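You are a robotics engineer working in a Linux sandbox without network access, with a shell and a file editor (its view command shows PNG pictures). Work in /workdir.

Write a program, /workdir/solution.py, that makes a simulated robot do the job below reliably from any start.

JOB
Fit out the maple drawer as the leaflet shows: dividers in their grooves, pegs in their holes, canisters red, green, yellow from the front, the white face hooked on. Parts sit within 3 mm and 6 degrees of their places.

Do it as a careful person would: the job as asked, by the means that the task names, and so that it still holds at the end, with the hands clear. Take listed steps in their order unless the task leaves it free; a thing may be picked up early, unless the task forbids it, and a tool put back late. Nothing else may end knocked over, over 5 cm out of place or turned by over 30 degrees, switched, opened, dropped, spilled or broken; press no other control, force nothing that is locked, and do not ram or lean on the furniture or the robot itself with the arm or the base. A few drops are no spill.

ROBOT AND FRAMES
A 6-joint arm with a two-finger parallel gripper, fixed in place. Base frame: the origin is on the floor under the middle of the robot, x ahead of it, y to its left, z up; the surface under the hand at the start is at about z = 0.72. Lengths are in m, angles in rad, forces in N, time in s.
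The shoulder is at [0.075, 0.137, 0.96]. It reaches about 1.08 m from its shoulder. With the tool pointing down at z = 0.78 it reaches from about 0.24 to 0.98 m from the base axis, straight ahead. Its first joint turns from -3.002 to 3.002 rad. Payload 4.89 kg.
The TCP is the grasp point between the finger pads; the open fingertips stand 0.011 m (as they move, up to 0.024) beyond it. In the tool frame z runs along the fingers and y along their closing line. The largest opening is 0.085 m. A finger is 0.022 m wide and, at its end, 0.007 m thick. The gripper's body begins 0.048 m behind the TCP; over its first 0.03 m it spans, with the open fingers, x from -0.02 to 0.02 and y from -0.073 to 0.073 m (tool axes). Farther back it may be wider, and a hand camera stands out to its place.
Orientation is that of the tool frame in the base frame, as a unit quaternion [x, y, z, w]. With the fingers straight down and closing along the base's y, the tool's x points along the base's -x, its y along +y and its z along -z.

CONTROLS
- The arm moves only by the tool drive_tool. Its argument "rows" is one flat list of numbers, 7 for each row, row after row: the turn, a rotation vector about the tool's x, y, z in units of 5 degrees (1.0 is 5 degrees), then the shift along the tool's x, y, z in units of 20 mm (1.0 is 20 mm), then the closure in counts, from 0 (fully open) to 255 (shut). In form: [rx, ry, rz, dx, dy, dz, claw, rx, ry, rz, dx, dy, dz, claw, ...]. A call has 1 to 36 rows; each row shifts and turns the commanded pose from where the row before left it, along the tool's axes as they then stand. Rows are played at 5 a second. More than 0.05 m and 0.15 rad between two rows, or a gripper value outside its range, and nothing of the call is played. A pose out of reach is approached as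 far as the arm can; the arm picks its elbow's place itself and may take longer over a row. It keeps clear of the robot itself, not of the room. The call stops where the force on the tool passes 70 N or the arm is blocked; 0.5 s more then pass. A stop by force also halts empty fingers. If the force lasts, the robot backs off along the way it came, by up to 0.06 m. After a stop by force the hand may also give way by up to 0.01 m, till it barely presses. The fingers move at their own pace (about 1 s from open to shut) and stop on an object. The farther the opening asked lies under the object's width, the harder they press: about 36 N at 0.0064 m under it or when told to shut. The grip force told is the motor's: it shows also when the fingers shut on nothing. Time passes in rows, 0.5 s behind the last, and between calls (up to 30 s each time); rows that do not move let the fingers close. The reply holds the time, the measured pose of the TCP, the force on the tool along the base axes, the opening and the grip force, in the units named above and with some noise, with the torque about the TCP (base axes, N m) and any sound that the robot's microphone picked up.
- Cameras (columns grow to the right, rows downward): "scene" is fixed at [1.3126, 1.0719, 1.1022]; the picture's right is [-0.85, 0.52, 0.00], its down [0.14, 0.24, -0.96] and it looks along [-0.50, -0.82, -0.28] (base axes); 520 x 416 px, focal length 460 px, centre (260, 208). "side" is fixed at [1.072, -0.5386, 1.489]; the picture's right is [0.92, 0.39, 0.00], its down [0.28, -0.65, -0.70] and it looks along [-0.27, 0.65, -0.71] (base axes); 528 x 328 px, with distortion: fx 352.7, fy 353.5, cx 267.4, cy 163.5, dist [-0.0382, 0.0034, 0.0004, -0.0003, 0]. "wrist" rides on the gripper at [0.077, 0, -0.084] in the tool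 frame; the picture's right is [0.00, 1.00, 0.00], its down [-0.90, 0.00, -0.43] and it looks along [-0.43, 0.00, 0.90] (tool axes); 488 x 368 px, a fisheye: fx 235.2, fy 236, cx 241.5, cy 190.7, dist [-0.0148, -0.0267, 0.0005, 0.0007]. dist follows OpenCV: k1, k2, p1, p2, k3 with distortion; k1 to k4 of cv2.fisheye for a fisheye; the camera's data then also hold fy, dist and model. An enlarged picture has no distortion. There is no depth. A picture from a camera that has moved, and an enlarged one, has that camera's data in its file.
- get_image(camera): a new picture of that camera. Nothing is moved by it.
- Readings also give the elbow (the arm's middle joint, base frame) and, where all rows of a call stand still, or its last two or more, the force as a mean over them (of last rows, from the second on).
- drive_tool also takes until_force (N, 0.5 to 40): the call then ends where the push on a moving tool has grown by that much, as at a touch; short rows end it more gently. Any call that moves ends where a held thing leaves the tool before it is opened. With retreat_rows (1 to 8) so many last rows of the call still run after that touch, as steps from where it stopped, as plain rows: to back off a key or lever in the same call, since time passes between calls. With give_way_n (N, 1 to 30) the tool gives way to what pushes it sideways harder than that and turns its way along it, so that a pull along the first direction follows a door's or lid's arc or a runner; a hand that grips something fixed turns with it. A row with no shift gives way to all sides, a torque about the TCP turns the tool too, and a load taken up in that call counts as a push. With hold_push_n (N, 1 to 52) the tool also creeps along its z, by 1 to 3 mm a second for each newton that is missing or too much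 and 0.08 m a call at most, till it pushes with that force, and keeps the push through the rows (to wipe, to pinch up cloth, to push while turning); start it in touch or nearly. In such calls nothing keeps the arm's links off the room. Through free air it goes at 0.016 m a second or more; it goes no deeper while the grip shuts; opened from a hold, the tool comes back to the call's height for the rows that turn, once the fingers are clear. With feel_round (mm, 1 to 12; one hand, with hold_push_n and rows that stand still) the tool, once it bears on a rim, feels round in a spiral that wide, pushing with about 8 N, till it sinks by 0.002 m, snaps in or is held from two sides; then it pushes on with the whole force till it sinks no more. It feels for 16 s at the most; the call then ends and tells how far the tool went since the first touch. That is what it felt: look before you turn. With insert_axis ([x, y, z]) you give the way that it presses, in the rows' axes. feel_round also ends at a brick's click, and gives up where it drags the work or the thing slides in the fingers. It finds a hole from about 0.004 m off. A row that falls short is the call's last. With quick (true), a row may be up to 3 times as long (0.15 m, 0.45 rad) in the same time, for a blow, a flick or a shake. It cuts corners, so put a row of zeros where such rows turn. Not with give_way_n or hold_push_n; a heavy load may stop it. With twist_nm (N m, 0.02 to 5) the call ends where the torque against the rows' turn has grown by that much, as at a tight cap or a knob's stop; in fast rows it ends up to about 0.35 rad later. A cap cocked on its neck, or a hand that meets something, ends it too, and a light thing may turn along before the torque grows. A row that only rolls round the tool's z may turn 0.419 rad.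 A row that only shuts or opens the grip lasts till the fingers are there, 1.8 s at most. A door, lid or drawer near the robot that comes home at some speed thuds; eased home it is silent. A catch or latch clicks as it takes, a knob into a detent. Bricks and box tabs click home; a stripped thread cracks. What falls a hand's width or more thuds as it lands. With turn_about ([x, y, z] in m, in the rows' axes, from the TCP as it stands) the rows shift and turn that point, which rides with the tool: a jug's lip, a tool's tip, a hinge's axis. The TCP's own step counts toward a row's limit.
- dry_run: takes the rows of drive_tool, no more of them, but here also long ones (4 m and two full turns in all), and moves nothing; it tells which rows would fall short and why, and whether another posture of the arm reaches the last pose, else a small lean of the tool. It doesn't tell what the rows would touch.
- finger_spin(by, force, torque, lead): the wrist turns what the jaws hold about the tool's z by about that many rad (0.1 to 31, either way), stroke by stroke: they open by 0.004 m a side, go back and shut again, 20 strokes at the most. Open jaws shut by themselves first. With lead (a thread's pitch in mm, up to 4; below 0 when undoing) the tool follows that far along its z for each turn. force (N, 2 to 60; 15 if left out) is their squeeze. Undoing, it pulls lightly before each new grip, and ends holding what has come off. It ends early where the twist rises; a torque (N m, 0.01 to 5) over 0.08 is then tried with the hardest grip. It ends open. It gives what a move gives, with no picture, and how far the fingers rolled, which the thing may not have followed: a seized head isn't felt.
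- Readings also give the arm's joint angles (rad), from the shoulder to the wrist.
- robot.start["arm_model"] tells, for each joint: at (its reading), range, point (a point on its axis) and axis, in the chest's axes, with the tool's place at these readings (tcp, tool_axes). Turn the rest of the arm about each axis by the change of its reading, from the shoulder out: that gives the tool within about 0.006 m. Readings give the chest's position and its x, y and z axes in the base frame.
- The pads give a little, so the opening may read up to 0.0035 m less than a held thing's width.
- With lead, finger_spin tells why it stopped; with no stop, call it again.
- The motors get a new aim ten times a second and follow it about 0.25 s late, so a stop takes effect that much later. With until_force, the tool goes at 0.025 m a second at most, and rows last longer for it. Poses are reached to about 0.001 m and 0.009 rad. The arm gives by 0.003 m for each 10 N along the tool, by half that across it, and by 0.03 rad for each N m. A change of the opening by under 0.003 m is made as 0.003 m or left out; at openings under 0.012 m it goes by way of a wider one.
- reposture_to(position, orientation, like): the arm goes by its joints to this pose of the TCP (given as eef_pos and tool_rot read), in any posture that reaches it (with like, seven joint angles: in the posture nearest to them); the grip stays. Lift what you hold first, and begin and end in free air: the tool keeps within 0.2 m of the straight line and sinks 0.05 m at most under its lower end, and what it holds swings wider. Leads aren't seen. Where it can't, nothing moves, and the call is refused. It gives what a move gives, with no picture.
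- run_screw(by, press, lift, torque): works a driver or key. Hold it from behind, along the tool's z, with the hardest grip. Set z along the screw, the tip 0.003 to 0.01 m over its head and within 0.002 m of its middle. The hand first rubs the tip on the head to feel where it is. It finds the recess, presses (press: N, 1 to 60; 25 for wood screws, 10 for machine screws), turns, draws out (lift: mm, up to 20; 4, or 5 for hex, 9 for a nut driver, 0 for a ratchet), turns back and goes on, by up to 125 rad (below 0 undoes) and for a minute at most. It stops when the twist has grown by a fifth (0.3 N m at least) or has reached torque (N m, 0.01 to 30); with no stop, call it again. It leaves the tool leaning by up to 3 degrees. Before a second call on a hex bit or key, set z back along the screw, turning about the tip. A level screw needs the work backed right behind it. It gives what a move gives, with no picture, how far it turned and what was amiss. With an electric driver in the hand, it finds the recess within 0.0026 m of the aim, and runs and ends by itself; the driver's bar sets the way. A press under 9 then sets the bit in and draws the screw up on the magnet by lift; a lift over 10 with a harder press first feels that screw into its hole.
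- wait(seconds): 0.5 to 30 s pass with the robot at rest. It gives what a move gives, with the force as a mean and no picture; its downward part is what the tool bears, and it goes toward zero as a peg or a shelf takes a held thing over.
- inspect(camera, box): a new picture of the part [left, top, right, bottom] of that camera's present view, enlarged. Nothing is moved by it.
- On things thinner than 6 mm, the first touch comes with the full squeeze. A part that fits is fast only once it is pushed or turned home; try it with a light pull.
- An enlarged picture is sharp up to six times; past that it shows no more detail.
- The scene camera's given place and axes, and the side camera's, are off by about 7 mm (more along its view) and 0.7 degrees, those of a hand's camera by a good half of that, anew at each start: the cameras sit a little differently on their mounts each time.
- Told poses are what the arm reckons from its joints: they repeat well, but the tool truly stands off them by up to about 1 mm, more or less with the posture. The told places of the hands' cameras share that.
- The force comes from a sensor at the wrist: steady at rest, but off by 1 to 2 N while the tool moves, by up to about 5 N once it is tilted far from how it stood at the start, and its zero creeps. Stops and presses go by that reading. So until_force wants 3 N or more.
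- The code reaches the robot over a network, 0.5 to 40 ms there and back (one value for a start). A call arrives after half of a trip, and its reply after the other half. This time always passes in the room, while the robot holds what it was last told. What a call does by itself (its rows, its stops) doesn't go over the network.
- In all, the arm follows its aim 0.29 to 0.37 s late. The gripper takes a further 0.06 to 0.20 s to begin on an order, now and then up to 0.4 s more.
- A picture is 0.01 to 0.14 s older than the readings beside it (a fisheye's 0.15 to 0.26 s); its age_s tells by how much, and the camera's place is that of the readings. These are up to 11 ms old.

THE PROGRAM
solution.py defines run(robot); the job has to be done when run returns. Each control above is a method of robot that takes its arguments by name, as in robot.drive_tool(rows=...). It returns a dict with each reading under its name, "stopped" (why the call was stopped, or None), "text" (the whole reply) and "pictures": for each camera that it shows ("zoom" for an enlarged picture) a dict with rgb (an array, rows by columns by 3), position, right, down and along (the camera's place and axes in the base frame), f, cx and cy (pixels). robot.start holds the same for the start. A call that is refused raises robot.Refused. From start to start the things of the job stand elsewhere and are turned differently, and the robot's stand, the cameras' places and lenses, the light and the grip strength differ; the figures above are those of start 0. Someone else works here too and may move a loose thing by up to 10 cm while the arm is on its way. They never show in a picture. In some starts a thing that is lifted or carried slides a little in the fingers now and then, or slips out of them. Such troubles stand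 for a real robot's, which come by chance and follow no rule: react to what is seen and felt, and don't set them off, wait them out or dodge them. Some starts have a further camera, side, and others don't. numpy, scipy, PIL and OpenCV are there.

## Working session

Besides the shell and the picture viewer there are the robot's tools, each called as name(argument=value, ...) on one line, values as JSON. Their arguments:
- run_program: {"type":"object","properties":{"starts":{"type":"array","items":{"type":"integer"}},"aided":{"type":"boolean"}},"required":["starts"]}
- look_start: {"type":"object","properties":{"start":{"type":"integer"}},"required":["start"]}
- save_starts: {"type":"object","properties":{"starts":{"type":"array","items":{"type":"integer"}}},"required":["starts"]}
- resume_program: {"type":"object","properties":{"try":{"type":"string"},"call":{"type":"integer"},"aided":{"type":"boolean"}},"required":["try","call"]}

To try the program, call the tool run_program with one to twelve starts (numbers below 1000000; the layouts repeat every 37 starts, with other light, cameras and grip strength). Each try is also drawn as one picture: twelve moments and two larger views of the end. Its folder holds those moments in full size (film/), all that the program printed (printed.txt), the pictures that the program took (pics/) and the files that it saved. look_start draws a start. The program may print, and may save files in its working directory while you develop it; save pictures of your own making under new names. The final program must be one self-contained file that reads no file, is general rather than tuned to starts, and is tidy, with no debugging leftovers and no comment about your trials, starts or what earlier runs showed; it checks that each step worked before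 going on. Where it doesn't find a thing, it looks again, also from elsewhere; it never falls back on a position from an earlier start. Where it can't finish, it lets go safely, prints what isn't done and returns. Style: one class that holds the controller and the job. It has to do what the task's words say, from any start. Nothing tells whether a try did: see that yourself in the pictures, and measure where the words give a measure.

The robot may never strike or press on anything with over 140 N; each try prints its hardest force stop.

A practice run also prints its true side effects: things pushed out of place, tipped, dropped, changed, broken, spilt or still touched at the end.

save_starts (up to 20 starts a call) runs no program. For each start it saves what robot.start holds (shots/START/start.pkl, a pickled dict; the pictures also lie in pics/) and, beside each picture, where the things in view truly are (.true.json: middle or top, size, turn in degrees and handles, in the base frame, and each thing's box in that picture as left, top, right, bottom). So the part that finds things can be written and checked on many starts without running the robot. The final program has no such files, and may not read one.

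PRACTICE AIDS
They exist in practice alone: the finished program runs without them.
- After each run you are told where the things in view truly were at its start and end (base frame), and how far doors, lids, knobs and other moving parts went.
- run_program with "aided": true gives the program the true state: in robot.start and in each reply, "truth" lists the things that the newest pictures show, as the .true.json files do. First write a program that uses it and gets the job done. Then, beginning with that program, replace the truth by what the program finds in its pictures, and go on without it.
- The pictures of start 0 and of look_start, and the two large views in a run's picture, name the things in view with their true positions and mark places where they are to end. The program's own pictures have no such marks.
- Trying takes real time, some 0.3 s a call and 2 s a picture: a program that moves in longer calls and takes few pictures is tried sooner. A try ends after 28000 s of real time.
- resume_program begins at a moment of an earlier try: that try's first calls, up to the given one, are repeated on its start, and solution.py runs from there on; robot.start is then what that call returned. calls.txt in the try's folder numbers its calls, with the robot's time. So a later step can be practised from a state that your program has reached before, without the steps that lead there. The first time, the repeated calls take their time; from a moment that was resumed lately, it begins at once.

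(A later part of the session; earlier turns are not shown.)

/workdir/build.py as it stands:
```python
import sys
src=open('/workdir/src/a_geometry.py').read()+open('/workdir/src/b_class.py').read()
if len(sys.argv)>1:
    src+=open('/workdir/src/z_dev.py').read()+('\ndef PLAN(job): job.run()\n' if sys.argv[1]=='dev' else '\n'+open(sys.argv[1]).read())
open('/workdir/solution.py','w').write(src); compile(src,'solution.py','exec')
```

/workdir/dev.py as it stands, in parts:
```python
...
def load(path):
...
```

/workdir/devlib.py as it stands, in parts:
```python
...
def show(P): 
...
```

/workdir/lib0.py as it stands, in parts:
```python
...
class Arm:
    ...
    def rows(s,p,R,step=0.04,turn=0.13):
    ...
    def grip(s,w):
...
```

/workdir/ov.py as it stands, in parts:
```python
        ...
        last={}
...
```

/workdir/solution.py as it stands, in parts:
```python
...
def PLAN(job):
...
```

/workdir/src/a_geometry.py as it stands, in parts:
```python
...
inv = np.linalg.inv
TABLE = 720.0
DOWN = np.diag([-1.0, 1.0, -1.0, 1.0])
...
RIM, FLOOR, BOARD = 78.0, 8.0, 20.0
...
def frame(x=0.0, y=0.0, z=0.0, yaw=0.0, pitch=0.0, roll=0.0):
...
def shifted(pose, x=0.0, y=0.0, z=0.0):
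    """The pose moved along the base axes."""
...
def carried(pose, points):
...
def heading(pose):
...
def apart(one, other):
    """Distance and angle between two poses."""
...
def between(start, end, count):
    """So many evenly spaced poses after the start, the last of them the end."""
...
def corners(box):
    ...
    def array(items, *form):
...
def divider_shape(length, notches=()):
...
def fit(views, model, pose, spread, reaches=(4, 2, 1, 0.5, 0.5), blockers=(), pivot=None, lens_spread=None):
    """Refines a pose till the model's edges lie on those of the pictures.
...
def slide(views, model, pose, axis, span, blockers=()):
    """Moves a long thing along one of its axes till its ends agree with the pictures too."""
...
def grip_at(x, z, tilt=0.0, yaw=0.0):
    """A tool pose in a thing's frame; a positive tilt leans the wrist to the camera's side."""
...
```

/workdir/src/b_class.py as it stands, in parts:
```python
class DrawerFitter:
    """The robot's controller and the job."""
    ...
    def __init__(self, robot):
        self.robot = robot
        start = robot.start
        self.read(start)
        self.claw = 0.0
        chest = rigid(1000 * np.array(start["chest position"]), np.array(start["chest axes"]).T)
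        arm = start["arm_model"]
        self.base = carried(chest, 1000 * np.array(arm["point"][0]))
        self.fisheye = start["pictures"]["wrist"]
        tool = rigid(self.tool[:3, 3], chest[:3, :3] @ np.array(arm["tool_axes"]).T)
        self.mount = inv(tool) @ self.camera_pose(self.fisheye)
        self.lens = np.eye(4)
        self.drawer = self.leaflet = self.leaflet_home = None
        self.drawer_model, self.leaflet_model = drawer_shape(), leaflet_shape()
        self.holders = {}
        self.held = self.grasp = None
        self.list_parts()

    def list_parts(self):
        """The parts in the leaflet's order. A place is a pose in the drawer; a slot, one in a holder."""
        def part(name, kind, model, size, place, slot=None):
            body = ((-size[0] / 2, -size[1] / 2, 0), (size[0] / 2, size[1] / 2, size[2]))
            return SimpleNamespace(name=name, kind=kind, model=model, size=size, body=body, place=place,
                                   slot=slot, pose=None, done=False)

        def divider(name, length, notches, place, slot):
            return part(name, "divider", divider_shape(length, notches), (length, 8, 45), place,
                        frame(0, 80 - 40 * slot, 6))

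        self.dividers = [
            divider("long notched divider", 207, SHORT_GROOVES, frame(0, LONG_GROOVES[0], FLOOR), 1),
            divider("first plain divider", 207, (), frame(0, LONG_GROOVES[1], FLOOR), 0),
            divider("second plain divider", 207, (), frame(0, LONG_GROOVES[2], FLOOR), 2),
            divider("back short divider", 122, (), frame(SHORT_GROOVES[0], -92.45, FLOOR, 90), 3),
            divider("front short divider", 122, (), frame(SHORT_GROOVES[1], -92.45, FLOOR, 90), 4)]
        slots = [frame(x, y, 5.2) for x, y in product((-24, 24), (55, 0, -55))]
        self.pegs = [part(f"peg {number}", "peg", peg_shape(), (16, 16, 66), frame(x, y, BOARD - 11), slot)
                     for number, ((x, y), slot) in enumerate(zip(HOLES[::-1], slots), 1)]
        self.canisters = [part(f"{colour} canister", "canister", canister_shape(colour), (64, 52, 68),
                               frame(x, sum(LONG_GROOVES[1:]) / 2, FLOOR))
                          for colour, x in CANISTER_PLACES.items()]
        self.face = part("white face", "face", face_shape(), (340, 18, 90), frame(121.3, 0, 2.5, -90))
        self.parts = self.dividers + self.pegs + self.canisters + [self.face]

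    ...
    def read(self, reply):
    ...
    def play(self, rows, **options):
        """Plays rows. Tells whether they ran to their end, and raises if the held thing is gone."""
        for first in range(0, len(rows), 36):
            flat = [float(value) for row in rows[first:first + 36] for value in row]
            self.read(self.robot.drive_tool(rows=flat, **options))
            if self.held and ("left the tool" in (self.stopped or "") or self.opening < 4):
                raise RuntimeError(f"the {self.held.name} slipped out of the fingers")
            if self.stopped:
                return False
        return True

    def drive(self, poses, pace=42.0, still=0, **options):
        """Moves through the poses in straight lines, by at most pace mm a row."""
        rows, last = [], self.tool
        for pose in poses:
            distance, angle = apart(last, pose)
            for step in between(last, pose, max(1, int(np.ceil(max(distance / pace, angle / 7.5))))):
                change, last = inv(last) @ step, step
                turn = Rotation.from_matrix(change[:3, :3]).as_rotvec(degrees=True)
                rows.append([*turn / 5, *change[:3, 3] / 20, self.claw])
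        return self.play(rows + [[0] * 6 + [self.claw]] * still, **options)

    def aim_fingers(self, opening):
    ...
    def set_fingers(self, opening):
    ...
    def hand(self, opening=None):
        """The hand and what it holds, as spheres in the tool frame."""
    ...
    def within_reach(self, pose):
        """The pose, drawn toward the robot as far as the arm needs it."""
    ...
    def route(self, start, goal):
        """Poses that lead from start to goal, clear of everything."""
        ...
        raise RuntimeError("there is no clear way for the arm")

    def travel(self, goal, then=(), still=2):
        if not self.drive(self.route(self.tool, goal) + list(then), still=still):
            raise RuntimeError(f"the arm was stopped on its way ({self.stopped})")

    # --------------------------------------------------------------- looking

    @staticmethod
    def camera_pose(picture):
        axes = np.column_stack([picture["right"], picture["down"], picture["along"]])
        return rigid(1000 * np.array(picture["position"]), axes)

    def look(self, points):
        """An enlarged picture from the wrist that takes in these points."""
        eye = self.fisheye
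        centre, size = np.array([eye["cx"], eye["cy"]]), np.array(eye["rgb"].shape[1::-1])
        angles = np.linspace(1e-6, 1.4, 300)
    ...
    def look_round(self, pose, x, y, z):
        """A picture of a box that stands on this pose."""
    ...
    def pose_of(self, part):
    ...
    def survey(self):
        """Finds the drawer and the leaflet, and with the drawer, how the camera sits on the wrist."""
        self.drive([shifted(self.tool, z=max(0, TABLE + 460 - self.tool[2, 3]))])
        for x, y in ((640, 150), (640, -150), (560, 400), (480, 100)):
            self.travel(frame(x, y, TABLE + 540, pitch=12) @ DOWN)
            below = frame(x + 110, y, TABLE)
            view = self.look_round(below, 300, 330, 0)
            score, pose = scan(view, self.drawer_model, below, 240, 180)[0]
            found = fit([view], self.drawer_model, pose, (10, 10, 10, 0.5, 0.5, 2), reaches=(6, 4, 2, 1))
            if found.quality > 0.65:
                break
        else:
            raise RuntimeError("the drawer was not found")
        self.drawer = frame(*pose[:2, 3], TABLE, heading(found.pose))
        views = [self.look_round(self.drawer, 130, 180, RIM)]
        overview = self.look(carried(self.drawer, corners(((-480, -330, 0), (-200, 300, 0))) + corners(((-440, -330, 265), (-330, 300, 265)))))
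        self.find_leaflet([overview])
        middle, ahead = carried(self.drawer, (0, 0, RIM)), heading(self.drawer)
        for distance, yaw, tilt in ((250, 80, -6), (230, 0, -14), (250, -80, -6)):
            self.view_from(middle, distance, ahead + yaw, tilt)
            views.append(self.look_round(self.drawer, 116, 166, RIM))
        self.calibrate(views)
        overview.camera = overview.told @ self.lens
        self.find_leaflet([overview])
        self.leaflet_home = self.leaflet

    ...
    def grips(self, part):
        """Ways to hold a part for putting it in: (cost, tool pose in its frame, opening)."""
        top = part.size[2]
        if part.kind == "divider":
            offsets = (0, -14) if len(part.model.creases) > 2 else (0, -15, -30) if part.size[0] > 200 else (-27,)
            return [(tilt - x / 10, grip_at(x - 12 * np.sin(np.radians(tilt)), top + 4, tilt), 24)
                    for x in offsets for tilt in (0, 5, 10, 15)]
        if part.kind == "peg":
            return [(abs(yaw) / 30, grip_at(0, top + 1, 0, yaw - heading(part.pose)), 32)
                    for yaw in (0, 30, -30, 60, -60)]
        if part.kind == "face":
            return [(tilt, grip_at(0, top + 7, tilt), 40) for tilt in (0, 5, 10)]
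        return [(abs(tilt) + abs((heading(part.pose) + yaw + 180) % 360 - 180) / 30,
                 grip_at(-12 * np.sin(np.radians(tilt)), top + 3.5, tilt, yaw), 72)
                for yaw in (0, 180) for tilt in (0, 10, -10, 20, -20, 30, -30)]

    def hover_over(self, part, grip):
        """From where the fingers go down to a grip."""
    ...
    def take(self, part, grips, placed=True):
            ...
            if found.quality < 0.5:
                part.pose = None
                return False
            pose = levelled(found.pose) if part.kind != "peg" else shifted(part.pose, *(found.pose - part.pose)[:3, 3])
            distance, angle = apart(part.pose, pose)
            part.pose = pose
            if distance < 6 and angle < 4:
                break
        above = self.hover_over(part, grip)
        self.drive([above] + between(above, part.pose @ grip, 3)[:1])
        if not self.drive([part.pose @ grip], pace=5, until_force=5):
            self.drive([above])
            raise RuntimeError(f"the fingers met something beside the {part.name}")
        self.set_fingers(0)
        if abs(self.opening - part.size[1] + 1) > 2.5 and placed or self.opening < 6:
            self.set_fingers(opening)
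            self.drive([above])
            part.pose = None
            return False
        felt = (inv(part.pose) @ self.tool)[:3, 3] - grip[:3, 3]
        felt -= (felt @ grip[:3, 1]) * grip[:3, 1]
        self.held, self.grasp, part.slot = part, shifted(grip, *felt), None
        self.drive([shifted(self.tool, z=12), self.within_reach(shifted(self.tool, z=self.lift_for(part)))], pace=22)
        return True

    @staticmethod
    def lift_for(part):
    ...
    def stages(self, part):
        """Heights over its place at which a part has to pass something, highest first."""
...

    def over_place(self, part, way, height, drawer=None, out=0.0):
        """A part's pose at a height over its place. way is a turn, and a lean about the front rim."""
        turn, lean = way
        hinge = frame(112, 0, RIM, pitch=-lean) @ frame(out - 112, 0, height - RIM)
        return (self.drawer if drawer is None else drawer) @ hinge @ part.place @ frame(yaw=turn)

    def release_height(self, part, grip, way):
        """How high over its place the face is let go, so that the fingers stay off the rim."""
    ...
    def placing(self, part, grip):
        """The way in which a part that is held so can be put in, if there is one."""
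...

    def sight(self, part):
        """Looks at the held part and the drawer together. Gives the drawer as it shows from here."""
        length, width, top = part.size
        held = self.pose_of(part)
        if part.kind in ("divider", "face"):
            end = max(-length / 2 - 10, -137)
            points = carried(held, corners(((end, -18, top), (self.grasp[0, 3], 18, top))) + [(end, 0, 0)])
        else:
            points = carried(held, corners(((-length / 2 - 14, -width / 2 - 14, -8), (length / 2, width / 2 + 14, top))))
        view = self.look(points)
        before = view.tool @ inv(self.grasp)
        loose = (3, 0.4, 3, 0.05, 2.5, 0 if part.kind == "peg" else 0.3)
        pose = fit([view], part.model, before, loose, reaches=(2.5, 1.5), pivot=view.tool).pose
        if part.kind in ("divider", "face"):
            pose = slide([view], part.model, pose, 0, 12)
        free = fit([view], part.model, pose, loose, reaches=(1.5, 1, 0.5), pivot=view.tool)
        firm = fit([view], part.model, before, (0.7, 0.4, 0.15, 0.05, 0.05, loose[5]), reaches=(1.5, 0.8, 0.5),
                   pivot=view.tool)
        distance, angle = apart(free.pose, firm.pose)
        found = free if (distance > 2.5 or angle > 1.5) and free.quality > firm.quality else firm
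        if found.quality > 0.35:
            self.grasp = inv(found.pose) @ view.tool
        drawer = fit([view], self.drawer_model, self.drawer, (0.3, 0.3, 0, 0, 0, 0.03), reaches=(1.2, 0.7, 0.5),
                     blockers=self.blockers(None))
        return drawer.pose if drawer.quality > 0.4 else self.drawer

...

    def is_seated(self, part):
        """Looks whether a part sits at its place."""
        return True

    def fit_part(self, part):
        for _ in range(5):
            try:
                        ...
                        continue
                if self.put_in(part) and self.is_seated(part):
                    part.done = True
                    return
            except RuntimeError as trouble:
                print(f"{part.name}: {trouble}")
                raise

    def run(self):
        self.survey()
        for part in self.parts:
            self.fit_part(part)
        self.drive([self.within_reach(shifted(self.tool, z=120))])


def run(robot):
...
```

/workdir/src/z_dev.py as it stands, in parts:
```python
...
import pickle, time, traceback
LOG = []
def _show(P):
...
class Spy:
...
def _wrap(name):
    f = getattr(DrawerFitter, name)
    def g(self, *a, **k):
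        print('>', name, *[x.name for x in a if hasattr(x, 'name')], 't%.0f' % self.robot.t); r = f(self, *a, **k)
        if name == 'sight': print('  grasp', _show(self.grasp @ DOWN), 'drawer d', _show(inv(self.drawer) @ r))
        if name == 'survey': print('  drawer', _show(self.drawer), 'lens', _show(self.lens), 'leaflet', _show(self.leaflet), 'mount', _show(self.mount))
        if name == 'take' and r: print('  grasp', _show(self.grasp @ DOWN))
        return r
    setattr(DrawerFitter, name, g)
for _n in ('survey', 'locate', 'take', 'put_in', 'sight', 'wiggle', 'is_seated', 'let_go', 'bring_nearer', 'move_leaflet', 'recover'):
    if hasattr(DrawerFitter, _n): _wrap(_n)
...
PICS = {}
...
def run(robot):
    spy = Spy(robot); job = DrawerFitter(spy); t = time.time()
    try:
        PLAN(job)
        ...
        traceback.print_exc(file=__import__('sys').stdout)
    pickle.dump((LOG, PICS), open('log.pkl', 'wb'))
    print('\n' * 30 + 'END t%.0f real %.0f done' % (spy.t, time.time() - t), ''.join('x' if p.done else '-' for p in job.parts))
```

```bash
cd /workdir && python3 - <<'E'
import re
s=open('src/b_class.py').read()

# commanded pose
s=s.replace('''        self.mount = inv(tool) @ self.camera_pose(self.fisheye)
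''','''        self.mount = inv(tool) @ self.camera_pose(self.fisheye)
        self.aim, self.readings = tool, 1
''')
s=s.replace('''            self.read(self.robot.drive_tool(rows=flat, **options))
            if self.held''','''            self.read(self.robot.drive_tool(rows=flat, **options))
            if self.stopped:
                self.aim, self.readings = self.tool, 0
            if self.held''')
s=s.replace('''        rows, last = [], self.tool
        for pose in poses:
            distance, angle = apart(last, pose)
            for step in between(last, pose, max(1, int(np.ceil(max(distance / pace, angle / 7.5))))):
                change, last = inv(last) @ step, step
                turn = Rotation.from_matrix(change[:3, :3]).as_rotvec(degrees=True)
                rows.append([*turn / 5, *change[:3, 3] / 20, self.claw])
        return self.play(rows + [[0] * 6 + [self.claw]] * still, **options)
''','''        rows = []
        for pose in poses:
            distance, angle = apart(self.aim, pose)
            for step in between(self.aim, pose, max(1, int(np.ceil(max(distance / pace, angle / 7.5))))):
                change, self.aim = inv(self.aim) @ step, step
                turn = Rotation.from_matrix(change[:3, :3]).as_rotvec(degrees=True)
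                rows.append([*turn / 5, *change[:3, 3] / 20, self.claw])
        return self.play(rows + [[0] * 6 + [self.claw]] * still, **options)

    def glide(self, poses, pace=42.0):
        """Moves to a pose in free air, where the readings tell what pose the arm is aiming at."""
        if not self.drive(poses, pace, still=2):
            raise RuntimeError(f"the arm was stopped on its way ({self.stopped})")
        distance, angle = apart(self.aim, self.tool)
        self.readings = 1 if distance > 2 or angle > 1 else min(self.readings + 1, 5)
        self.aim = between(self.aim, self.tool, self.readings)[0]

    def press(self, force, rows, **options):
        """Pushes along the fingers with that force."""
        finished = self.drive([], still=rows, hold_push_n=force, **options)
        if finished:
            self.aim = self.aim @ frame(z=(inv(self.aim) @ self.tool)[2, 3] + 0.45 * force)
        return finished
''')
s=s.replace('''    def travel(self, goal, then=(), still=2):
        if not self.drive(self.route(self.tool, goal) + list(then), still=still):
            raise RuntimeError(f"the arm was stopped on its way ({self.stopped})")
''','''    def travel(self, goal, then=()):
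        self.glide(self.route(self.aim, goal) + list(then))
''')
s=s.replace("self.drive([shifted(self.tool, z=max(0, TABLE + 460 - self.tool[2, 3]))])","self.drive([shifted(self.aim, z=max(0, TABLE + 460 - self.aim[2, 3]))])")

s=s.replace('''        def part(name, kind, model, size, place, slot=None):
            body = ((-size[0] / 2, -size[1] / 2, 0), (size[0] / 2, size[1] / 2, size[2]))
            return SimpleNamespace(name=name, kind=kind, model=model, size=size, body=body, place=place,
                                   slot=slot, pose=None, done=False)

        def divider(name, length, notches, place, slot):
            return part(name, "divider", divider_shape(length, notches), (length, 8, 45), place,
                        frame(0, 80 - 40 * slot, 6))
''','''        def part(name, kind, model, size, place, slot=None, ledge=None):
            body = ((-size[0] / 2, -size[1] / 2, 0), (size[0] / 2, size[1] / 2, size[2]))
            return SimpleNamespace(name=name, kind=kind, model=model, size=size, body=body, place=place,
                                   slot=slot, ledge=ledge, pose=None, done=False)

        def divider(name, length, notches, place, slot):
            ledge = frame(0, -156, RIM) if length > 200 else frame(-106, -85, RIM, 90)
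            return part(name, "divider", divider_shape(length, notches), (length, 8, 45), place,
                        frame(0, 80 - 40 * slot, 6), ledge)
''')
s=s.replace('''frame(121.3, 0, 2.5, -90))''','''frame(121.3, 0, 2.5, -90),
                         ledge=frame(34, 0, RIM, -90))''')
s=s.replace('''A place is a pose in the drawer; a slot, one in a holder."""''','''

        A part's place is its pose in the drawer, its slot the one in its holder,
        and its ledge one in which it can stand on the drawer's rim.
        """''').replace("order. \n","order.\n")

s=s.replace('''(0, -15, -30) if part.size[0] > 200 else (-27,)
            return [(tilt - x / 10, grip_at(x - 12 * np.sin(np.radians(tilt)), top + 4, tilt), 24)''','''(0, -15, -30) if part.size[0] > 200 else (-22,)
            return [(tilt - x / 10, grip_at(x - 12 * np.sin(np.radians(tilt)), top - 4 + tilt / 4, tilt), 24)''')
s=s.replace("grip_at(0, top + 1, 0, yaw - heading(part.pose)), 32)","grip_at(0, top - 3, 0, yaw - heading(part.pose)), 32)")

a=s.index('        above = self.hover_over(part, grip)\n        self.drive([above] +')
b=s.index('    @staticmethod\n    def lift_for')
s=s[:a]+'''        above = self.hover_over(part, grip)
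        self.drive([above] + between(above, part.pose @ grip, 3)[:1])
        if not self.drive([part.pose @ grip], pace=5, until_force=5):
            self.drive([above])
            raise RuntimeError(f"the fingers met something beside the {part.name}")
        self.set_fingers(0)
        if abs(self.opening - part.size[1] + 1) > 2.5 and placed or self.opening < 6:
            self.set_fingers(opening)
            self.drive([above])
            part.pose = None
            return False
        felt = (inv(part.pose) @ self.tool)[:3, 3] - grip[:3, 3]
        felt -= (felt @ grip[:3, 1]) * grip[:3, 1]
        self.held, self.grasp, part.slot = part, shifted(grip, *felt), None
        self.glide([shifted(self.aim, z=16), self.within_reach(shifted(self.aim, z=self.lift_for(part)))], pace=22)
        return True

'''+s[b:]

a=s.index('    def sight(self, part):')
b=s.index('    def is_seated')
s=s[:a]+'''    def level(self, part):
        """Presses the held part on the rim, which sets it level and tells how deep it is held."""
        self.travel(self.drawer @ part.ledge @ self.grasp @ frame(z=-25))
        self.track_drawer(self.look_round(self.drawer @ part.ledge, 110, 60, 0))
        stand = self.drawer @ part.ledge
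        self.drive([stand @ self.grasp @ frame(z=-18)])
        self.press(10, 16)
        held, pads = self.pose_of(part), frame(*self.grasp[:3, 3])
        grasp = pads @ frame(pitch=-np.degrees(np.arcsin(held[2, 0]))) @ inv(pads) @ self.grasp
        height = (self.tool @ inv(grasp))[2, 3] - stand[2, 3] + 0.5
        bore = self.force[2] > 6 and -12 < height < 25
        if bore:
            self.grasp = shifted(grasp, z=height)
        self.glide([shifted(self.aim, z=20)])
        return bore

    def track_drawer(self, view):
        """Notes where the drawer shows from here: it is loose, and gives way to a push."""
        blockers = self.blockers(None)
        found = fit([view], self.drawer_model, self.drawer, (2, 2, 0, 0, 0, 0.4), reaches=(3, 1.5, 0.7, 0.5),
                    blockers=blockers)
        if found.quality < 0.6:
            raise RuntimeError("the drawer is not where it was")
        self.drawer = found.pose

    def sight(self, part):
        """Looks at the held part and the drawer together. Tells how far the part was off in the hand."""
        length, width, top = part.size
        held = self.pose_of(part)
        if part.ledge is not None:
            end = max(-length / 2 - 10, -137)
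            points = carried(held, corners(((end, -18, top), (self.grasp[0, 3], 18, top))) + [(end, 0, 0)])
        else:
            points = carried(held, corners(((-length / 2 - 14, -width / 2 - 14, -8), (length / 2, width / 2 + 14, top))))
        view = self.look(points)
        before = view.tool @ inv(self.grasp)
        pads = before @ frame(*self.grasp[:3, 3])
        if part.ledge is not None:
            spread = (3, 0.5, 0.05, 0.05, 0.02, 0.2)
            pose = fit([view], part.model, before, spread, reaches=(2, 1), pivot=pads).pose
            pose = slide([view], part.model, pose, 0, 9)
        else:
            spread, pads = (0.7, 0.5, 4, 0.05, 2, 0 if part.kind == "peg" else 0.3), view.tool
            pose = slide([view], part.model, before, 2, 18)
        found = fit([view], part.model, pose, spread, reaches=(2, 1, 0.5, 0.5), pivot=pads)
        if found.quality > 0.35:
            self.grasp = inv(found.pose) @ view.tool
        self.track_drawer(view)
        return apart(before, found.pose)[0]

    def pressed(self, free):
        """Whether the held part bears on something, against the readings in free air."""
        return self.force[2] - free[2] > 2.0

    def wiggle(self, pose, radius):
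        """Circles outward round a pose and comes back to it."""
        angles = np.arange(1, 8 * int(np.ceil(radius / 0.7)) + 1) * np.pi / 4
        sizes = np.minimum(radius, 0.6 + radius * angles / angles[-1])
        path = [shifted(pose, size * np.cos(angle), size * np.sin(angle)) for size, angle in zip(sizes, angles)]
        self.drive(path + [pose], still=3)

    def put_in(self, part):
        """Lowers the held part into its place and lets go. Tells whether it went in."""
        way = self.placing(part, self.grasp)
        if way is None:
            raise RuntimeError(f"there is no room to put the {part.name} in")
        out = 8.0 if part is self.face else 0.0
        hover = self.stages(part)[0] + {"divider": 6, "peg": 6, "canister": 9, "face": 12}[part.kind]
        clear = hover if part is self.face else max(hover, RIM - part.place[2, 3] + 14)

        def tool_at(height, out=0.0):
            return self.over_place(part, way, height, out) @ self.grasp

        for attempt in range(4):
            if part.ledge is not None and not self.level(part):
                continue
            self.travel(tool_at(clear, out))
            self.sight(part)
            self.glide([tool_at(hover, out)])
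            if clear > hover + 20 or apart(self.tool, tool_at(hover, out))[0] > 1.5:
                self.sight(part)
            if out:
                self.drive([tool_at(hover - 3)], pace=3, still=3)
            free = self.force
            if self.pass_stages(part, tool_at, free, 1.4 + 0.7 * attempt):
                lowest = self.release_height(part, self.grasp, way)
                self.drive([tool_at(lowest - (0 if out else 3))], pace=5, still=2, until_force=14)
                if self.tool[2, 3] - tool_at(lowest)[2, 3] < 2.0:
                    self.let_go(part, self.over_place(part, (way[0], 0), 0), tool_at(max(hover, 45)))
                    return True
            self.glide([tool_at(hover), tool_at(clear + 10, out)], pace=12)
        return False

    def pass_stages(self, part, tool_at, free, radius):
        """Goes a little past each narrow place, and feels for the way where the part bears on an edge."""
        for height in self.stages(part):
            self.drive([tool_at(height + 2.5), tool_at(height - 3)], pace=7, still=3)
            if self.pressed(free):
                self.wiggle(tool_at(height - 3), radius)
                self.drive([tool_at(height - 4.5)], still=3)
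                if self.pressed(free):
                    return False
        return True

    def let_go(self, part, pose, above):
        self.held, part.pose = None, pose
        self.set_fingers(self.opening + 9)
        self.glide([above], pace=30)

'''+s[b:]
s=s.replace('''    def over_place(self, part, way, height, drawer=None, out=0.0):''','''    def over_place(self, part, way, height, out=0.0):''')
s=s.replace("return (self.drawer if drawer is None else drawer) @ hinge","return self.drawer @ hinge")
s=s.replace("self.drive([self.within_reach(shifted(self.tool, z=120))])","self.drive([self.within_reach(shifted(self.aim, z=120))])")
open('src/b_class.py','w').write(s)

d=open('src/z_dev.py').read()
d=d.replace('''        if name == 'sight': print('  grasp', _show(self.grasp @ DOWN), 'drawer d', _show(inv(self.drawer) @ r))
''','''        if name in ('sight', 'level'): print('  grasp', _show(self.grasp @ DOWN), 'drawer', _show(self.drawer), r, 'held', _show(self.pose_of(self.held)))
        if name == 'sight' and self.robot.truth:
            t = min(self.robot.truth, key=lambda t: np.linalg.norm(1000 * np.array(t['centre']) - self.tool[:3, 3])); print('  TRUTH', t['name'], t['centre'], t['yaw'], t['tilt'], t['foot_top_z'])
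''')
d=d.replace("'wiggle',","'wiggle', 'level', 'fit_part',")
d=d.replace('''    def g(self, *a, **k):
''','''    def g(self, *a, **k):
        if name == 'fit_part':
            STATES[self.robot.n] = pickle.dumps({k: v for k, v in vars(self).items() if k != 'robot'}); print('STATE', self.robot.n)
''')
d=d.replace("LOG = []","LOG = []; STATES = {}; RESUME = None")
d=d.replace('''    spy = Spy(robot); job = DrawerFitter(spy); t = time.time()
''','''    spy = Spy(robot); t = time.time()
    if RESUME:
        job = DrawerFitter.__new__(DrawerFitter); vars(job).update(pickle.loads(__import__('zlib').decompress(__import__('base64').b64decode(RESUME[1])))); job.robot = spy; spy.n = RESUME[0]; job.survey = lambda: None
    else:
        job = DrawerFitter(spy); job.fisheye = {**job.fisheye, 'rgb': np.zeros_like(job.fisheye['rgb'][:, :, :1])}
''')
d=d.replace("    pickle.dump((LOG, PICS), open('log.pkl', 'wb'))\n","    pickle.dump((LOG, PICS), open('log.pkl', 'wb')); pickle.dump(STATES, open('states.pkl', 'wb'))\n")
open('src/z_dev.py','w').write(d)
open('build.py','w').write('''import sys,pickle,zlib,base64
"""build.py [dev|planX.py] [RUN CALL]"""
src=open('/workdir/src/a_geometry.py').read()+open('/workdir/src/b_class.py').read()
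if len(sys.argv)>1:
    src+=open('/workdir/src/z_dev.py').read()+('\\ndef PLAN(job): job.run()\\n' if sys.argv[1]=='dev' else '\\n'+open(sys.argv[1]).read())
if len(sys.argv)>2:
    st=pickle.load(open(f'/workdir/runs/{sys.argv[2]}/states.pkl','rb'))[int(sys.argv[3])]
    src+='\\nRESUME = (%s, %r)\\n'%(sys.argv[3],base64.b64encode(zlib.compress(st)))
open('/workdir/solution.py','w').write(src); compile(src,'solution.py','exec')
''')
s=open('src/b_class.py').read()
s=s.replace('''        for part in self.parts:
            self.fit_part(part)''','''        for part in self.parts:
            if not part.done:
                self.fit_part(part)''')
s=s.replace('''                if self.put_in(part) and self.is_seated(part):
                    part.done = True
                    return
''','''                if self.put_in(part) and self.is_seated(part):
                    part.done = True
                    return
                raise RuntimeError("did not go in")
''')
open('src/b_class.py','w').write(s)
E
python3 - <<'E'
import sys; sys.path.insert(0,'/workdir')
from devlib import *
tool=frame(0,0,100,pitch=3)@DOWN; grasp=grip_at(0,41); held=tool@inv(grasp); pads=frame(*grasp[:3,3])
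g=pads @ frame(pitch=-np.degrees(np.arcsin(held[2, 0]))) @ inv(pads) @ grasp
print(show(tool@inv(g)))
E
cd /workdir; python3 build.py dev
```

```text
(-0.00 0.00 59.00 | 0.00 0.00 0.00)
```

run_program(starts=[18], aided=true)

```text
start 18: the program ran to its end; ended at 209 s after 130 calls; force stops 0; side effects: td peg5 is still touched; picture: runs/013_start18/film.png
truly, at the start (base frame, m): long notched divider middle [0.79, -0.215, 0.748], turned 101.0 degrees; long plain divider middle [0.782, -0.176, 0.748], turned 101.0 degrees; long plain divider middle [0.798, -0.255, 0.748], turned 101.0 degrees; short notched divider middle [0.813, -0.333, 0.748], turned 101.0 degrees; short notched divider middle [0.805, -0.294, 0.748], turned 101.0 degrees; walnut cup peg middle [0.583, -0.302, 0.759], turned 86.0 degrees; walnut cup peg middle [0.535, -0.298, 0.759], turned 86.0 degrees; walnut cup peg middle [0.587, -0.247, 0.759], turned 86.0 degrees; walnut cup peg middle [0.539, -0.243, 0.759], turned 86.0 degrees; walnut cup peg middle [0.591, -0.192, 0.759], turned 86.0 degrees; walnut cup peg middle [0.543, -0.188, 0.759], turned 86.0 degrees; red canister middle [0.723, 0.454, 0.754], turned 137.0 degrees; green canister middle [0.614, 0.485, 0.754], turned -146.0 degrees; yellow canister middle [0.836, 0.493, 0.754], turned 136.0 degrees; white drawer face middle [0.732, 0.325, 0.771], turned 174.0 degrees; leaflet middle [0.374, 0.037, 0.853], turned 91.0 degrees
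truly, at the end (base frame, m): long notched divider middle [0.715, -0.013, 0.75], turned 90.0 degrees; long plain divider middle [0.715, 0.053, 0.75], turned 90.0 degrees; long plain divider middle [0.715, 0.116, 0.75], turned 90.0 degrees; short notched divider middle [0.749, -0.013, 0.75], turned 179.0 degrees; short notched divider middle [0.681, -0.013, 0.75], turned 179.0 degrees; walnut cup peg middle [0.583, -0.302, 0.759], turned 86.0 degrees; walnut cup peg middle [0.535, -0.298, 0.759], turned 86.0 degrees; walnut cup peg middle [0.587, -0.247, 0.759], turned 86.0 degrees; walnut cup peg middle [0.539, -0.243, 0.759], turned 86.0 degrees; walnut cup peg middle [0.591, -0.192, 0.759], turned 86.0 degrees; walnut cup peg middle [0.778, 0.148, 0.846], turned 85.0 degrees; red canister middle [0.723, 0.454, 0.754], turned 137.0 degrees; green canister middle [0.614, 0.485, 0.754], turned -146.0 degrees; yellow canister middle [0.836, 0.493, 0.754], turned 136.0 degrees; white drawer face middle [0.732, 0.325, 0.771], turned 174.0 degrees; maple drawer box middle [0.715, 0.08, 0.759], turned 90.0 degrees
.22|-4.11 0.00 0.00)
    fit walnut [124] q0.91 (542.49 -189.19 725.27|-5.98 0.06 0.05) d (0.00 1.16 0.05|-1.87 0.06 0.05)
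  #125 t200.6 2r [ 542.4 -188.9  820.1] F [0.0, 0.3, 0.6] T [-0.04, 0.0, 0.0] w32.0 
  #126 t202.7 7r until_force=5 [ 542.  -188.6  788.7] F [0.0, -0.4, 0.2] T [0.06, 0.01, 0.0] w32.0 
  #127 t204.1 1r [ 542.  -188.6  788.8] F [0.1, -0.29, 0.46] T [0.05, 0.03, 0.0] w16.1 
  #128 t205.5 4r [ 542.1 -188.5  824. ] F [-0.11, -0.1, -0.18] T [0.08, 0.01, -0.03] w16.1 
  grasp (-0.49 -0.04 63.53|4.11 0.00 0.00)
> put_in peg 1 t206
  #129 t209.0 14r [776.9 147.7 876. ] F [0.4, 0.34, -0.33] T [0.04, -0.02, -0.01] w16.1 
> sight peg 1 t209
    fit walnut [130] q0.49 (776.78 146.41 811.84|-4.19 0.80 -0.16) d (-0.56 -1.17 -0.25|-0.00 0.74 -0.02)
    fit maple [130] q0.47 (714.23 78.86 720.04|-0.25 0.01 0.01) d (-1.12 -0.27 -0.00|-0.17 -0.00 0.00)
peg 1: the drawer is not where it was
Traceback (most recent call last):
  File "solution.py", line 1210, in run
    PLAN(job)
    ~~~~^^^^^
  File "solution.py", line 1216, in PLAN
    def PLAN(job): job.run()
                   ~~~~~~~^^
  File "solution.py", line 1144, in run
    self.fit_part(part)
    ~~~~~~~~~~~~~^^^^^^
  File "solution.py", line 1188, in g
    print('>', name, *[x.name for x in a if hasattr(x, 'name')], 't%.0f' % self.robot.t); r = f(self, *a, **k)
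                                                                                              ~^^^^^^^^^^^^^^^
  File "solution.py", line 1132, in fit_part
    if self.put_in(part) and self.is_seated(part):
       ~~~~~~~~~~~^^^^^^
  File "solution.py", line 1188, in g
    print('>', name, *[x.name for x in a if hasattr(x, 'name')], 't%.0f' % self.robot.t); r = f(self, *a, **k)
                                                                                              ~^^^^^^^^^^^^^^^
  File "solution.py", line 1088, in put_in
    self.sight(part)
    ~~~~~~~~~~^^^^^^
  File "solution.py", line 1188, in g
    print('>', name, *[x.name for x in a if hasattr(x, 'name')], 't%.0f' % self.robot.t); r = f(self, *a, **k)
                                                                                              ~^^^^^^^^^^^^^^^
  File "solution.py", line 1058, in sight
    self.track_drawer(view)
    ~~~~~~~~~~~~~~~~~^^^^^^
  File "solution.py", line 1033, in track_drawer
    raise RuntimeError("the drawer is not where it was")
RuntimeError: the drawer is not where it was






























END t209 real 355 done xxxxx----------
```

```bash
cd /workdir && cat > lg.sh <<'E'
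#!/bin/bash
# lg.sh RUN [from] [to] : compact log
grep -v '^$' runs/$1/printed.txt | grep -v '^    \(fit\|scan\)' | sed -e 's/stopped in row \([0-9]*\): the force on the tool changed.*/STOP row \1/' -e 's/  */ /g' | cut -c1-190 | sed -n "${2:-1},${3:-1000}p"
E
chmod +x lg.sh; ./lg.sh 013_start18 8 175 | grep -v '^ #.* w\(23\|85\)'; python3 ov.py 013_start18 120 124 130 $(grep -B1 -A4 'sight back short' runs/013_start18/printed.txt | grep -o 'walnut \[[0-9]*' | head -1 | grep -o '[0-9]*')
```

```text
STATE 11
> fit_part long notched divider t15
> locate long notched divider t15
> take long notched divider t18
 #18 t25.5 1r [ 791. -215.5 765.9] F [-0.47, -0.01, 0.26] T [0.05, -0.07, -0.01] w8.0 
 #19 t26.9 4r [ 790.9 -215.8 801.7] F [-0.2, -0.02, -0.62] T [0.03, 0.0, -0.01] w8.0 
 grasp (0.94 0.00 40.43|0.00 0.00 0.00)
> put_in long notched divider t27
> level long notched divider t27
 #20 t29.0 7r [715.7 -76.4 863.8] F [-0.53, 0.42, -0.37] T [0.07, 0.0, 0.0] w8.0 
 #22 t29.9 1r [715.9 -76.1 857.1] F [0.7, 0.3, -0.4] T [-0.03, 0.09, 0.01] w8.0 
 #23 t33.7 16r hold_push_n=10 [716.2 -76.6 842.4] F [-1.67, 0.55, 7.41] T [0.06, 0.37, 0.0] w8.0 
 #24 t34.9 3r [716. -76.6 857.3] F [-0.14, 0.01, -0.81] T [0.01, 0.03, -0.01] w8.0 
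 grasp (0.94 0.00 44.88|0.00 0.00 0.00) drawer (714.79 79.29 720.04|-0.08 0.01 0.01) True held (714.97 -76.60 812.42|-0.11 0.11 -0.00)
 #25 t36.3 4r [715.8 -12.9 857.1] F [-0.1, 0.12, -0.34] T [0.07, -0.05, 0.0] w8.0 
> sight long notched divider t36
 grasp (0.26 1.05 44.89|0.01 0.00 0.00) drawer (714.82 79.13 720.04|-0.07 0.01 0.01) 1.251260891314713 held (715.35 -14.10 811.96|-0.10 0.05 0.03)
 TRUTH long notched divider [0.715, -0.013, 0.832] 90.0 0 [0.809, 0.855]
 #27 t37.6 3r [714.7 -12.6 848.3] F [-0.12, -0.47, -0.66] T [0.08, 0.0, 0.02] w8.0 
 #28 t39.2 5r [715.3 -12. 839.8] F [0.59, 0.02, -0.46] T [0.03, -0.02, 0.02] w8.0 
 #29 t43.2 17r until_force=14 [715.6 -12.1 775.4] F [-3.03, 0.72, 12.11] T [-0.02, 0.06, 0.02] w8.0 STOP row 17
 #30 t46.0 11r [714.9 -13. 866.9] F [0.18, 0.31, -0.98] T [-0.04, 0.03, -0.01] w8.0 
> level long notched divider t46
 #31 t47.4 4r [715.4 -75.6 867.7] F [0.09, -0.26, -0.39] T [-0.03, 0.03, 0.0] w8.0 
 #33 t48.3 1r [714.4 -75.2 860.6] F [0.6, -0.2, -0.2] T [0.04, 0.08, 0.01] w8.0 
 #34 t52.1 16r hold_push_n=10 [715.1 -75.4 845.5] F [-1.53, 0.3, 7.18] T [0.07, 0.0, 0.01] w8.0 
 #35 t53.4 3r [714.7 -75.4 860.7] F [-0.31, 0.06, -0.62] T [0.03, -0.02, 0.0] w8.0 
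 grasp (0.26 1.05 47.98|0.01 0.00 0.00) drawer (714.40 79.41 720.04|0.00 0.01 0.01) True held (714.35 -76.45 812.72|-0.13 0.11 -0.00)
 #36 t54.8 4r [714.7 -11.7 859.9] F [-0.22, 0.19, -0.41] T [0.03, -0.02, -0.01] w8.0 
> sight long notched divider t55
 grasp (1.19 1.07 47.91|0.08 -0.01 0.00) drawer (714.60 79.59 720.04|-0.06 0.01 0.01) 0.9425070578537066 held (713.43 -12.78 811.64|0.31 -0.17 0.16)
 TRUTH long notched divider [0.714, -0.012, 0.835] 90.0 0 [0.812, 0.858]
 #38 t56.1 3r [715.4 -12.4 851.4] F [0.06, 0.01, -0.1] T [0.0, 0.01, 0.0] w8.0 
 #39 t57.7 5r [715.7 -12.4 842.8] F [-0.43, -0.64, -0.16] T [0.0, -0.06, -0.04] w8.0 
 #40 t61.7 17r until_force=14 [715.9 -12.5 775.4] F [-1.08, 0.46, 7.13] T [0.04, 0.23, 0.0] w8.0 
> let_go long notched divider t62
 #41 t63.6 1r [715.8 -12.4 775.4] F [0.27, 0.07, 0.07] T [-0.01, 0.06, 0.01] w16.8 
 #42 t65.2 5r [716. -12.2 851.4] F [-0.02, -0.18, -0.19] T [0.06, 0.04, -0.01] w16.8 
> is_seated long notched divider t65
STATE 42
> fit_part first plain divider t65
> take first plain divider t65
 #47 t72.0 1r [ 782.5 -177.6 766.1] F [-0.25, -0.08, 0.2] T [0.07, 0.0, 0.01] w8.0 
 #48 t73.4 4r [ 781.7 -177.2 801.7] F [0.05, 0.39, -0.65] T [-0.07, 0.02, 0.0] w8.0 
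 grasp (0.23 0.00 40.16|0.00 0.00 0.00)
> put_in first plain divider t73
> level first plain divider t73
 #49 t75.2 6r [714.8 -76.4 862.6] F [-0.02, 0.49, -0.14] T [-0.01, 0.1, 0.0] w8.0 
 #51 t76.1 1r [714.7 -76.4 855.9] F [0.5, 0.1, -0.7] T [0.01, 0.08, 0.02] w8.0 
 #52 t79.9 16r hold_push_n=10 [715.6 -76.6 838.2] F [-1.43, 0.3, 6.75] T [0.0, 0.09, 0.01] w8.0 
 #53 t81.2 3r [715. -76.6 853.9] F [-0.06, 0.06, -0.8] T [-0.01, 0.05, -0.01] w8.0 
 grasp (0.23 0.00 40.68|0.00 -0.00 0.00) drawer (714.79 79.22 720.04|-0.04 0.01 0.01) True held (714.77 -76.68 813.22|-0.23 0.00 -0.11)
 #54 t83.0 6r [715. 53.3 853.1] F [-0.04, 0.07, -0.49] T [0.03, -0.05, -0.01] w8.0 
> sight first plain divider t83
 grasp (-0.09 0.59 40.70|-0.22 0.00 -0.00) drawer (714.72 79.36 720.04|-0.07 0.01 0.01) 0.6709841187451261 held (715.28 52.20 812.37|0.02 -0.03 -0.11)
 TRUTH long plain divider [0.715, 0.053, 0.835] 90.0 0 [0.813, 0.858]
 #56 t84.3 3r [714.2 53.5 844.5] F [0.05, -0.22, -0.56] T [0.04, -0.03, 0.01] w8.0 
 #57 t85.9 5r [714.4 53.6 836.1] F [-0.12, -0.22, -0.41] T [0.07, -0.05, 0.0] w8.0 
 #58 t89.7 16r until_force=14 [714.9 53.7 768.1] F [-1.07, 0.44, 5.18] T [-0.05, 0.24, -0.01] w8.0 
> let_go first plain divider t90
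 #59 t91.6 1r [714.9 53.7 768.1] F [0.0, 0.28, 0.21] T [-0.04, 0.0, 0.0] w16.8 
 #60 t93.2 5r [714.4 53.8 844.8] F [-0.27, -0.27, 0.21] T [0.04, 0.0, -0.02] w16.8 
> is_seated first plain divider t93
STATE 60
> fit_part second plain divider t93
> take second plain divider t93
 #65 t100.6 1r [ 798. -255.7 766.2] F [0.19, -0.41, -0.07] T [0.06, 0.05, 0.0] w8.0 
 #66 t102.0 4r [ 798.4 -256.1 801.8] F [0.26, -0.11, -0.45] T [0.04, 0.05, -0.01] w8.0 
 grasp (0.00 0.00 40.16|0.00 0.00 0.00)
> put_in second plain divider t102
> level second plain divider t102
 #67 t104.1 7r [714.2 -76.7 862.4] F [-0.42, 0.37, -0.16] T [0.01, -0.02, 0.0] w8.0 
 #69 t104.9 1r [715.2 -77.1 856.1] F [0.3, 0.2, -0.4] T [-0.04, 0.04, 0.01] w8.0 
 #70 t108.8 16r hold_push_n=10 [715.4 -77.2 837.8] F [-0.69, 0.27, 6.72] T [0.02, 0.37, 0.01] w8.0 
 #71 t110.0 3r [714.8 -77.1 852.9] F [-0.14, 0.22, -0.66] T [-0.01, 0.03, -0.01] w8.0 
 grasp (0.00 0.00 40.28|0.00 -0.11 0.00) drawer (714.71 78.83 720.04|-0.02 0.01 0.01) True held (714.64 -76.94 812.62|0.12 0.23 0.23)
 #72 t112.0 7r [714.8 115.7 852.2] F [-0.18, 0.41, -0.39] T [0.01, -0.03, 0.01] w8.0 
> sight second plain divider t112
 grasp (0.71 0.81 40.29|-0.10 -0.11 0.00) drawer (714.64 79.09 720.04|0.00 0.01 0.01) 1.0827143519084759 held (714.00 114.72 811.92|0.19 0.27 0.19)
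 TRUTH long plain divider [0.714, 0.115, 0.835] 90.0 0 [0.812, 0.858]
 #74 t113.3 3r [715.7 116.5 844.5] F [-0.34, 0.03, -0.65] T [0.01, -0.06, 0.0] w8.0 
 #75 t114.9 5r [715.6 116.6 834.5] F [-0.35, 0.35, -0.47] T [0.05, -0.03, 0.06] w8.0 
 #76 t118.8 16r until_force=14 [715.7 116.6 767.9] F [-0.8, -0.15, 5.75] T [0.03, 0.21, 0.04] w8.0 
> let_go second plain divider t119
 #77 t120.2 1r [715.6 116.6 767.9] F [-0.04, -0.1, 0.68] T [0.02, -0.02, 0.0] w16.8 
 #78 t121.8 5r [715.9 116.6 844. ] F [-0.38, 0.19, 0.04] T [0.0, 0.0, -0.01] w16.8 
> is_seated second plain divider t122
STATE 78
> fit_part back short divider t122
> take back short divider t122
 #83 t129.8 1r [ 784.5 -299.8 765.6] F [0.01, -0.11, 0.41] T [0.05, 0.02, 0.02] w8.0 
 #84 t131.3 4r [ 783.9 -299.7 800.9] F [0.14, 0.0, -0.44] T [0.03, 0.05, -0.02] w8.0 
 grasp (-21.40 0.00 40.30|0.00 0.00 0.00)
> put_in back short divider t131
> level back short divider t131
 #85 t134.9 15r [609.3 -26.9 862.5] F [-0.17, 0.72, -0.15] T [-0.04, 0.04, -0.01] w8.0 
 #87 t135.8 1r [608.8 -27.1 855.5] F [-0.5, 0.2, -0.3] T [-0.03, -0.07, 0.0] w8.0 
 #88 t139.6 16r hold_push_n=10 [609.7 -27.3 837.4] F [-1.39, 0.45, 6.62] T [-0.01, 0.09, 0.01] w8.0 
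 #89 t140.8 3r [609. -27.1 854.5] F [-0.13, -0.06, -0.74] T [0.03, 0.04, -0.01] w8.0 
 grasp (-21.40 0.00 39.85|0.00 -0.00 0.00) drawer (715.42 79.00 720.04|-0.11 0.01 0.01) True held (609.29 -5.59 814.71|89.84 -0.16 -0.32)
 #90 t142.3 4r [681.7 -34.5 852.7] F [0.56, 0.07, -0.89] T [-0.03, 0.01, 0.0] w8.0 
> sight back short divider t142
 grasp (-21.51 0.69 39.90|-0.87 0.01 0.07) drawer (715.33 78.99 720.04|-0.09 0.01 0.01) 0.4282738814881305 held (681.19 -13.64 812.99|90.61 -0.10 -0.04)
 TRUTH short notched divider [0.682, -0.013, 0.836] 180.0 0 [0.813, 0.858]
 #92 t143.6 3r [680.4 -34.7 844.2] F [0.14, 0.02, -0.2] T [0.0, -0.01, 0.01] w8.0 
 #93 t145.2 5r [680.6 -35.1 836. ] F [1.35, -0.1, 1.2] T [-0.06, -0.04, 0.07] w8.0 
 #94 t147.2 7r [681.1 -34.8 810. ] F [0.45, -0.2, -0.28] T [0.05, -0.04, 0.03] w8.0 
 #95 t149.2 7r [681.1 -34.5 787.9] F [1.73, -0.33, 0.09] T [0.0, 0.01, 0.07] w8.0 
 #96 t151.2 7r until_force=14 [681.3 -34.8 767.4] F [-0.71, 0.26, 7.01] T [0.0, 0.04, 0.03] w8.0 
> let_go back short divider t151
 #97 t152.7 1r [681.3 -34.8 767.4] F [0.03, -0.14, 0.77] T [0.03, 0.0, 0.0] w16.8 
 #98 t154.3 5r [681.1 -34.6 844.4] F [0.16, -0.38, -0.14] T [0.07, 0.04, -0.01] w16.8 
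> is_seated back short divider t154
STATE 98
> fit_part front short divider t154
> take front short divider t154
 #103 t162.1 1r [ 792. -339. 766.6] F [0.37, -0.22, -0.44] T [0.04, 0.05, 0.01] w8.0 
 #104 t163.5 4r [ 791.9 -338.9 801.1] F [0.16, -0.17, -0.59] T [0.04, 0.06, -0.02] w8.0 
 grasp (-21.76 0.00 41.48|0.00 0.00 0.00)
> put_in front short divider t164
> level front short divider t164
 #105 t167.2 15r [608.9 -27.6 865. ] F [-0.16, 0.23, -0.07] T [0.04, 0.01, -0.03] w8.0 
 #107 t168.1 1r [609.5 -28. 858.2] F [0.4, -0.3, -0.1] T [0.04, 0.08, 0.0] w8.0 
 #108 t171.9 16r hold_push_n=10 [609.4 -28.2 838.4] F [-0.9, 0.37, 6.59] T [0.05, 0.18, 0.02] w8.0 
 #109 t173.1 3r [609.6 -28. 854.7] F [0.16, -0.17, -0.57] T [0.06, 0.09, -0.02] w8.0 
 grasp (-21.76 0.00 40.85|0.00 -0.08 0.00) drawer (716.16 78.62 720.04|-0.28 0.01 0.01) True held (609.54 -6.24 813.85|90.00 -0.00 0.08)
 #110 t174.9 6r [749.3 -36. 852.9] F [0.59, 0.07, -0.88] T [-0.02, 0.03, 0.0] w8.0 
> sight front short divider t175
 grasp (-21.65 0.77 40.93|-0.70 -0.04 0.05) drawer (715.36 79.13 720.04|-0.07 0.01 0.01) 0.5508600967327111 held (749.03 -14.90 812.15|90.65 -0.12 0.08)
 TRUTH short notched divider [0.749, -0.014, 0.835] 180.0 0 [0.812, 0.858]
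 #112 t176.3 3r [748.6 -35.6 845.3] F [0.4, -0.45, 0.05] T [0.04, 0.04, 0.0] w8.0 
 #113 t177.9 5r [748.9 -35. 837. ] F [0.43, 0.71, 2.53] T [-0.01, 0.03, 0.02] w8.0 
> wiggle t178
 #114 t182.5 20r [748.6 -34.9 836.5] F [0.47, 0.35, 0.03] T [0.04, 0.06, 0.0] w8.0 
 #115 t183.9 4r [748.7 -34.8 835.3] F [0.3, -0.04, 0.15] T [0.0, 0.06, -0.01] w8.0 
 #116 t185.9 7r [748.7 -35.1 811.2] F [0.84, 0.57, 0.32] T [0.0, 0.0, 0.03] w8.0 
 #117 t187.9 7r [748.7 -34.8 788.5] F [0.27, -0.03, 0.09] T [0.04, 0.02, 0.01] w8.0 
 #118 t190.0 7r until_force=14 [749. -35. 768.4] F [-0.96, 0.31, 4.89] T [0.01, 0.11, 0.03] w8.0 
> let_go front short divider t190
 #119 t191.4 1r [749. -35. 768.4] F [0.49, 0.01, -0.04] T [-0.01, 0.08, 0.01] w16.8 
 #120 t193.0 5r [748.9 -34.7 844.9] F [-0.38, 0.13, 0.13] T [0.0, -0.02, -0.03] w16.8 
> is_seated front short divider t193
STATE 120
> fit_part peg 1 t193
> locate peg 1 t193
 #121 t197.3 18r [ 569.5 -272. 1018.3] F [0.06, -0.21, 0.18] T [0.04, 0.06, -0.01] w84.9 
> take peg 1 t197
 #123 t199.6 7r [ 541.6 -189.1 834.6] F [0.71, -0.59, -0.53] T [0.09, 0.07, 0.01] w32.0 
 #125 t200.6 2r [ 542.4 -188.9 820.1] F [0.0, 0.3, 0.6] T [-0.04, 0.0, 0.0] w32.0 
 #126 t202.7 7r until_force=5 [ 542. -188.6 788.7] F [0.0, -0.4, 0.2] T [0.06, 0.01, 0.0] w32.0 
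 #127 t204.1 1r [ 542. -188.6 788.8] F [0.1, -0.29, 0.46] T [0.05, 0.03, 0.0] w16.1 
 #128 t205.5 4r [ 542.1 -188.5 824. ] F [-0.11, -0.1, -0.18] T [0.08, 0.01, -0.03] w16.1 Traceback (most recent call last):
  File "/workdir/ov.py", line 14, in <module>
    im=cv2.resize(cv2.imdecode(PICS[n],1)[:,:,::-1].copy(),None,fx=k,fy=k,interpolation=cv2.INTER_CUBIC if k>1 else cv2.INTER_AREA)
                               ~~~~^^^
KeyError: 120
```

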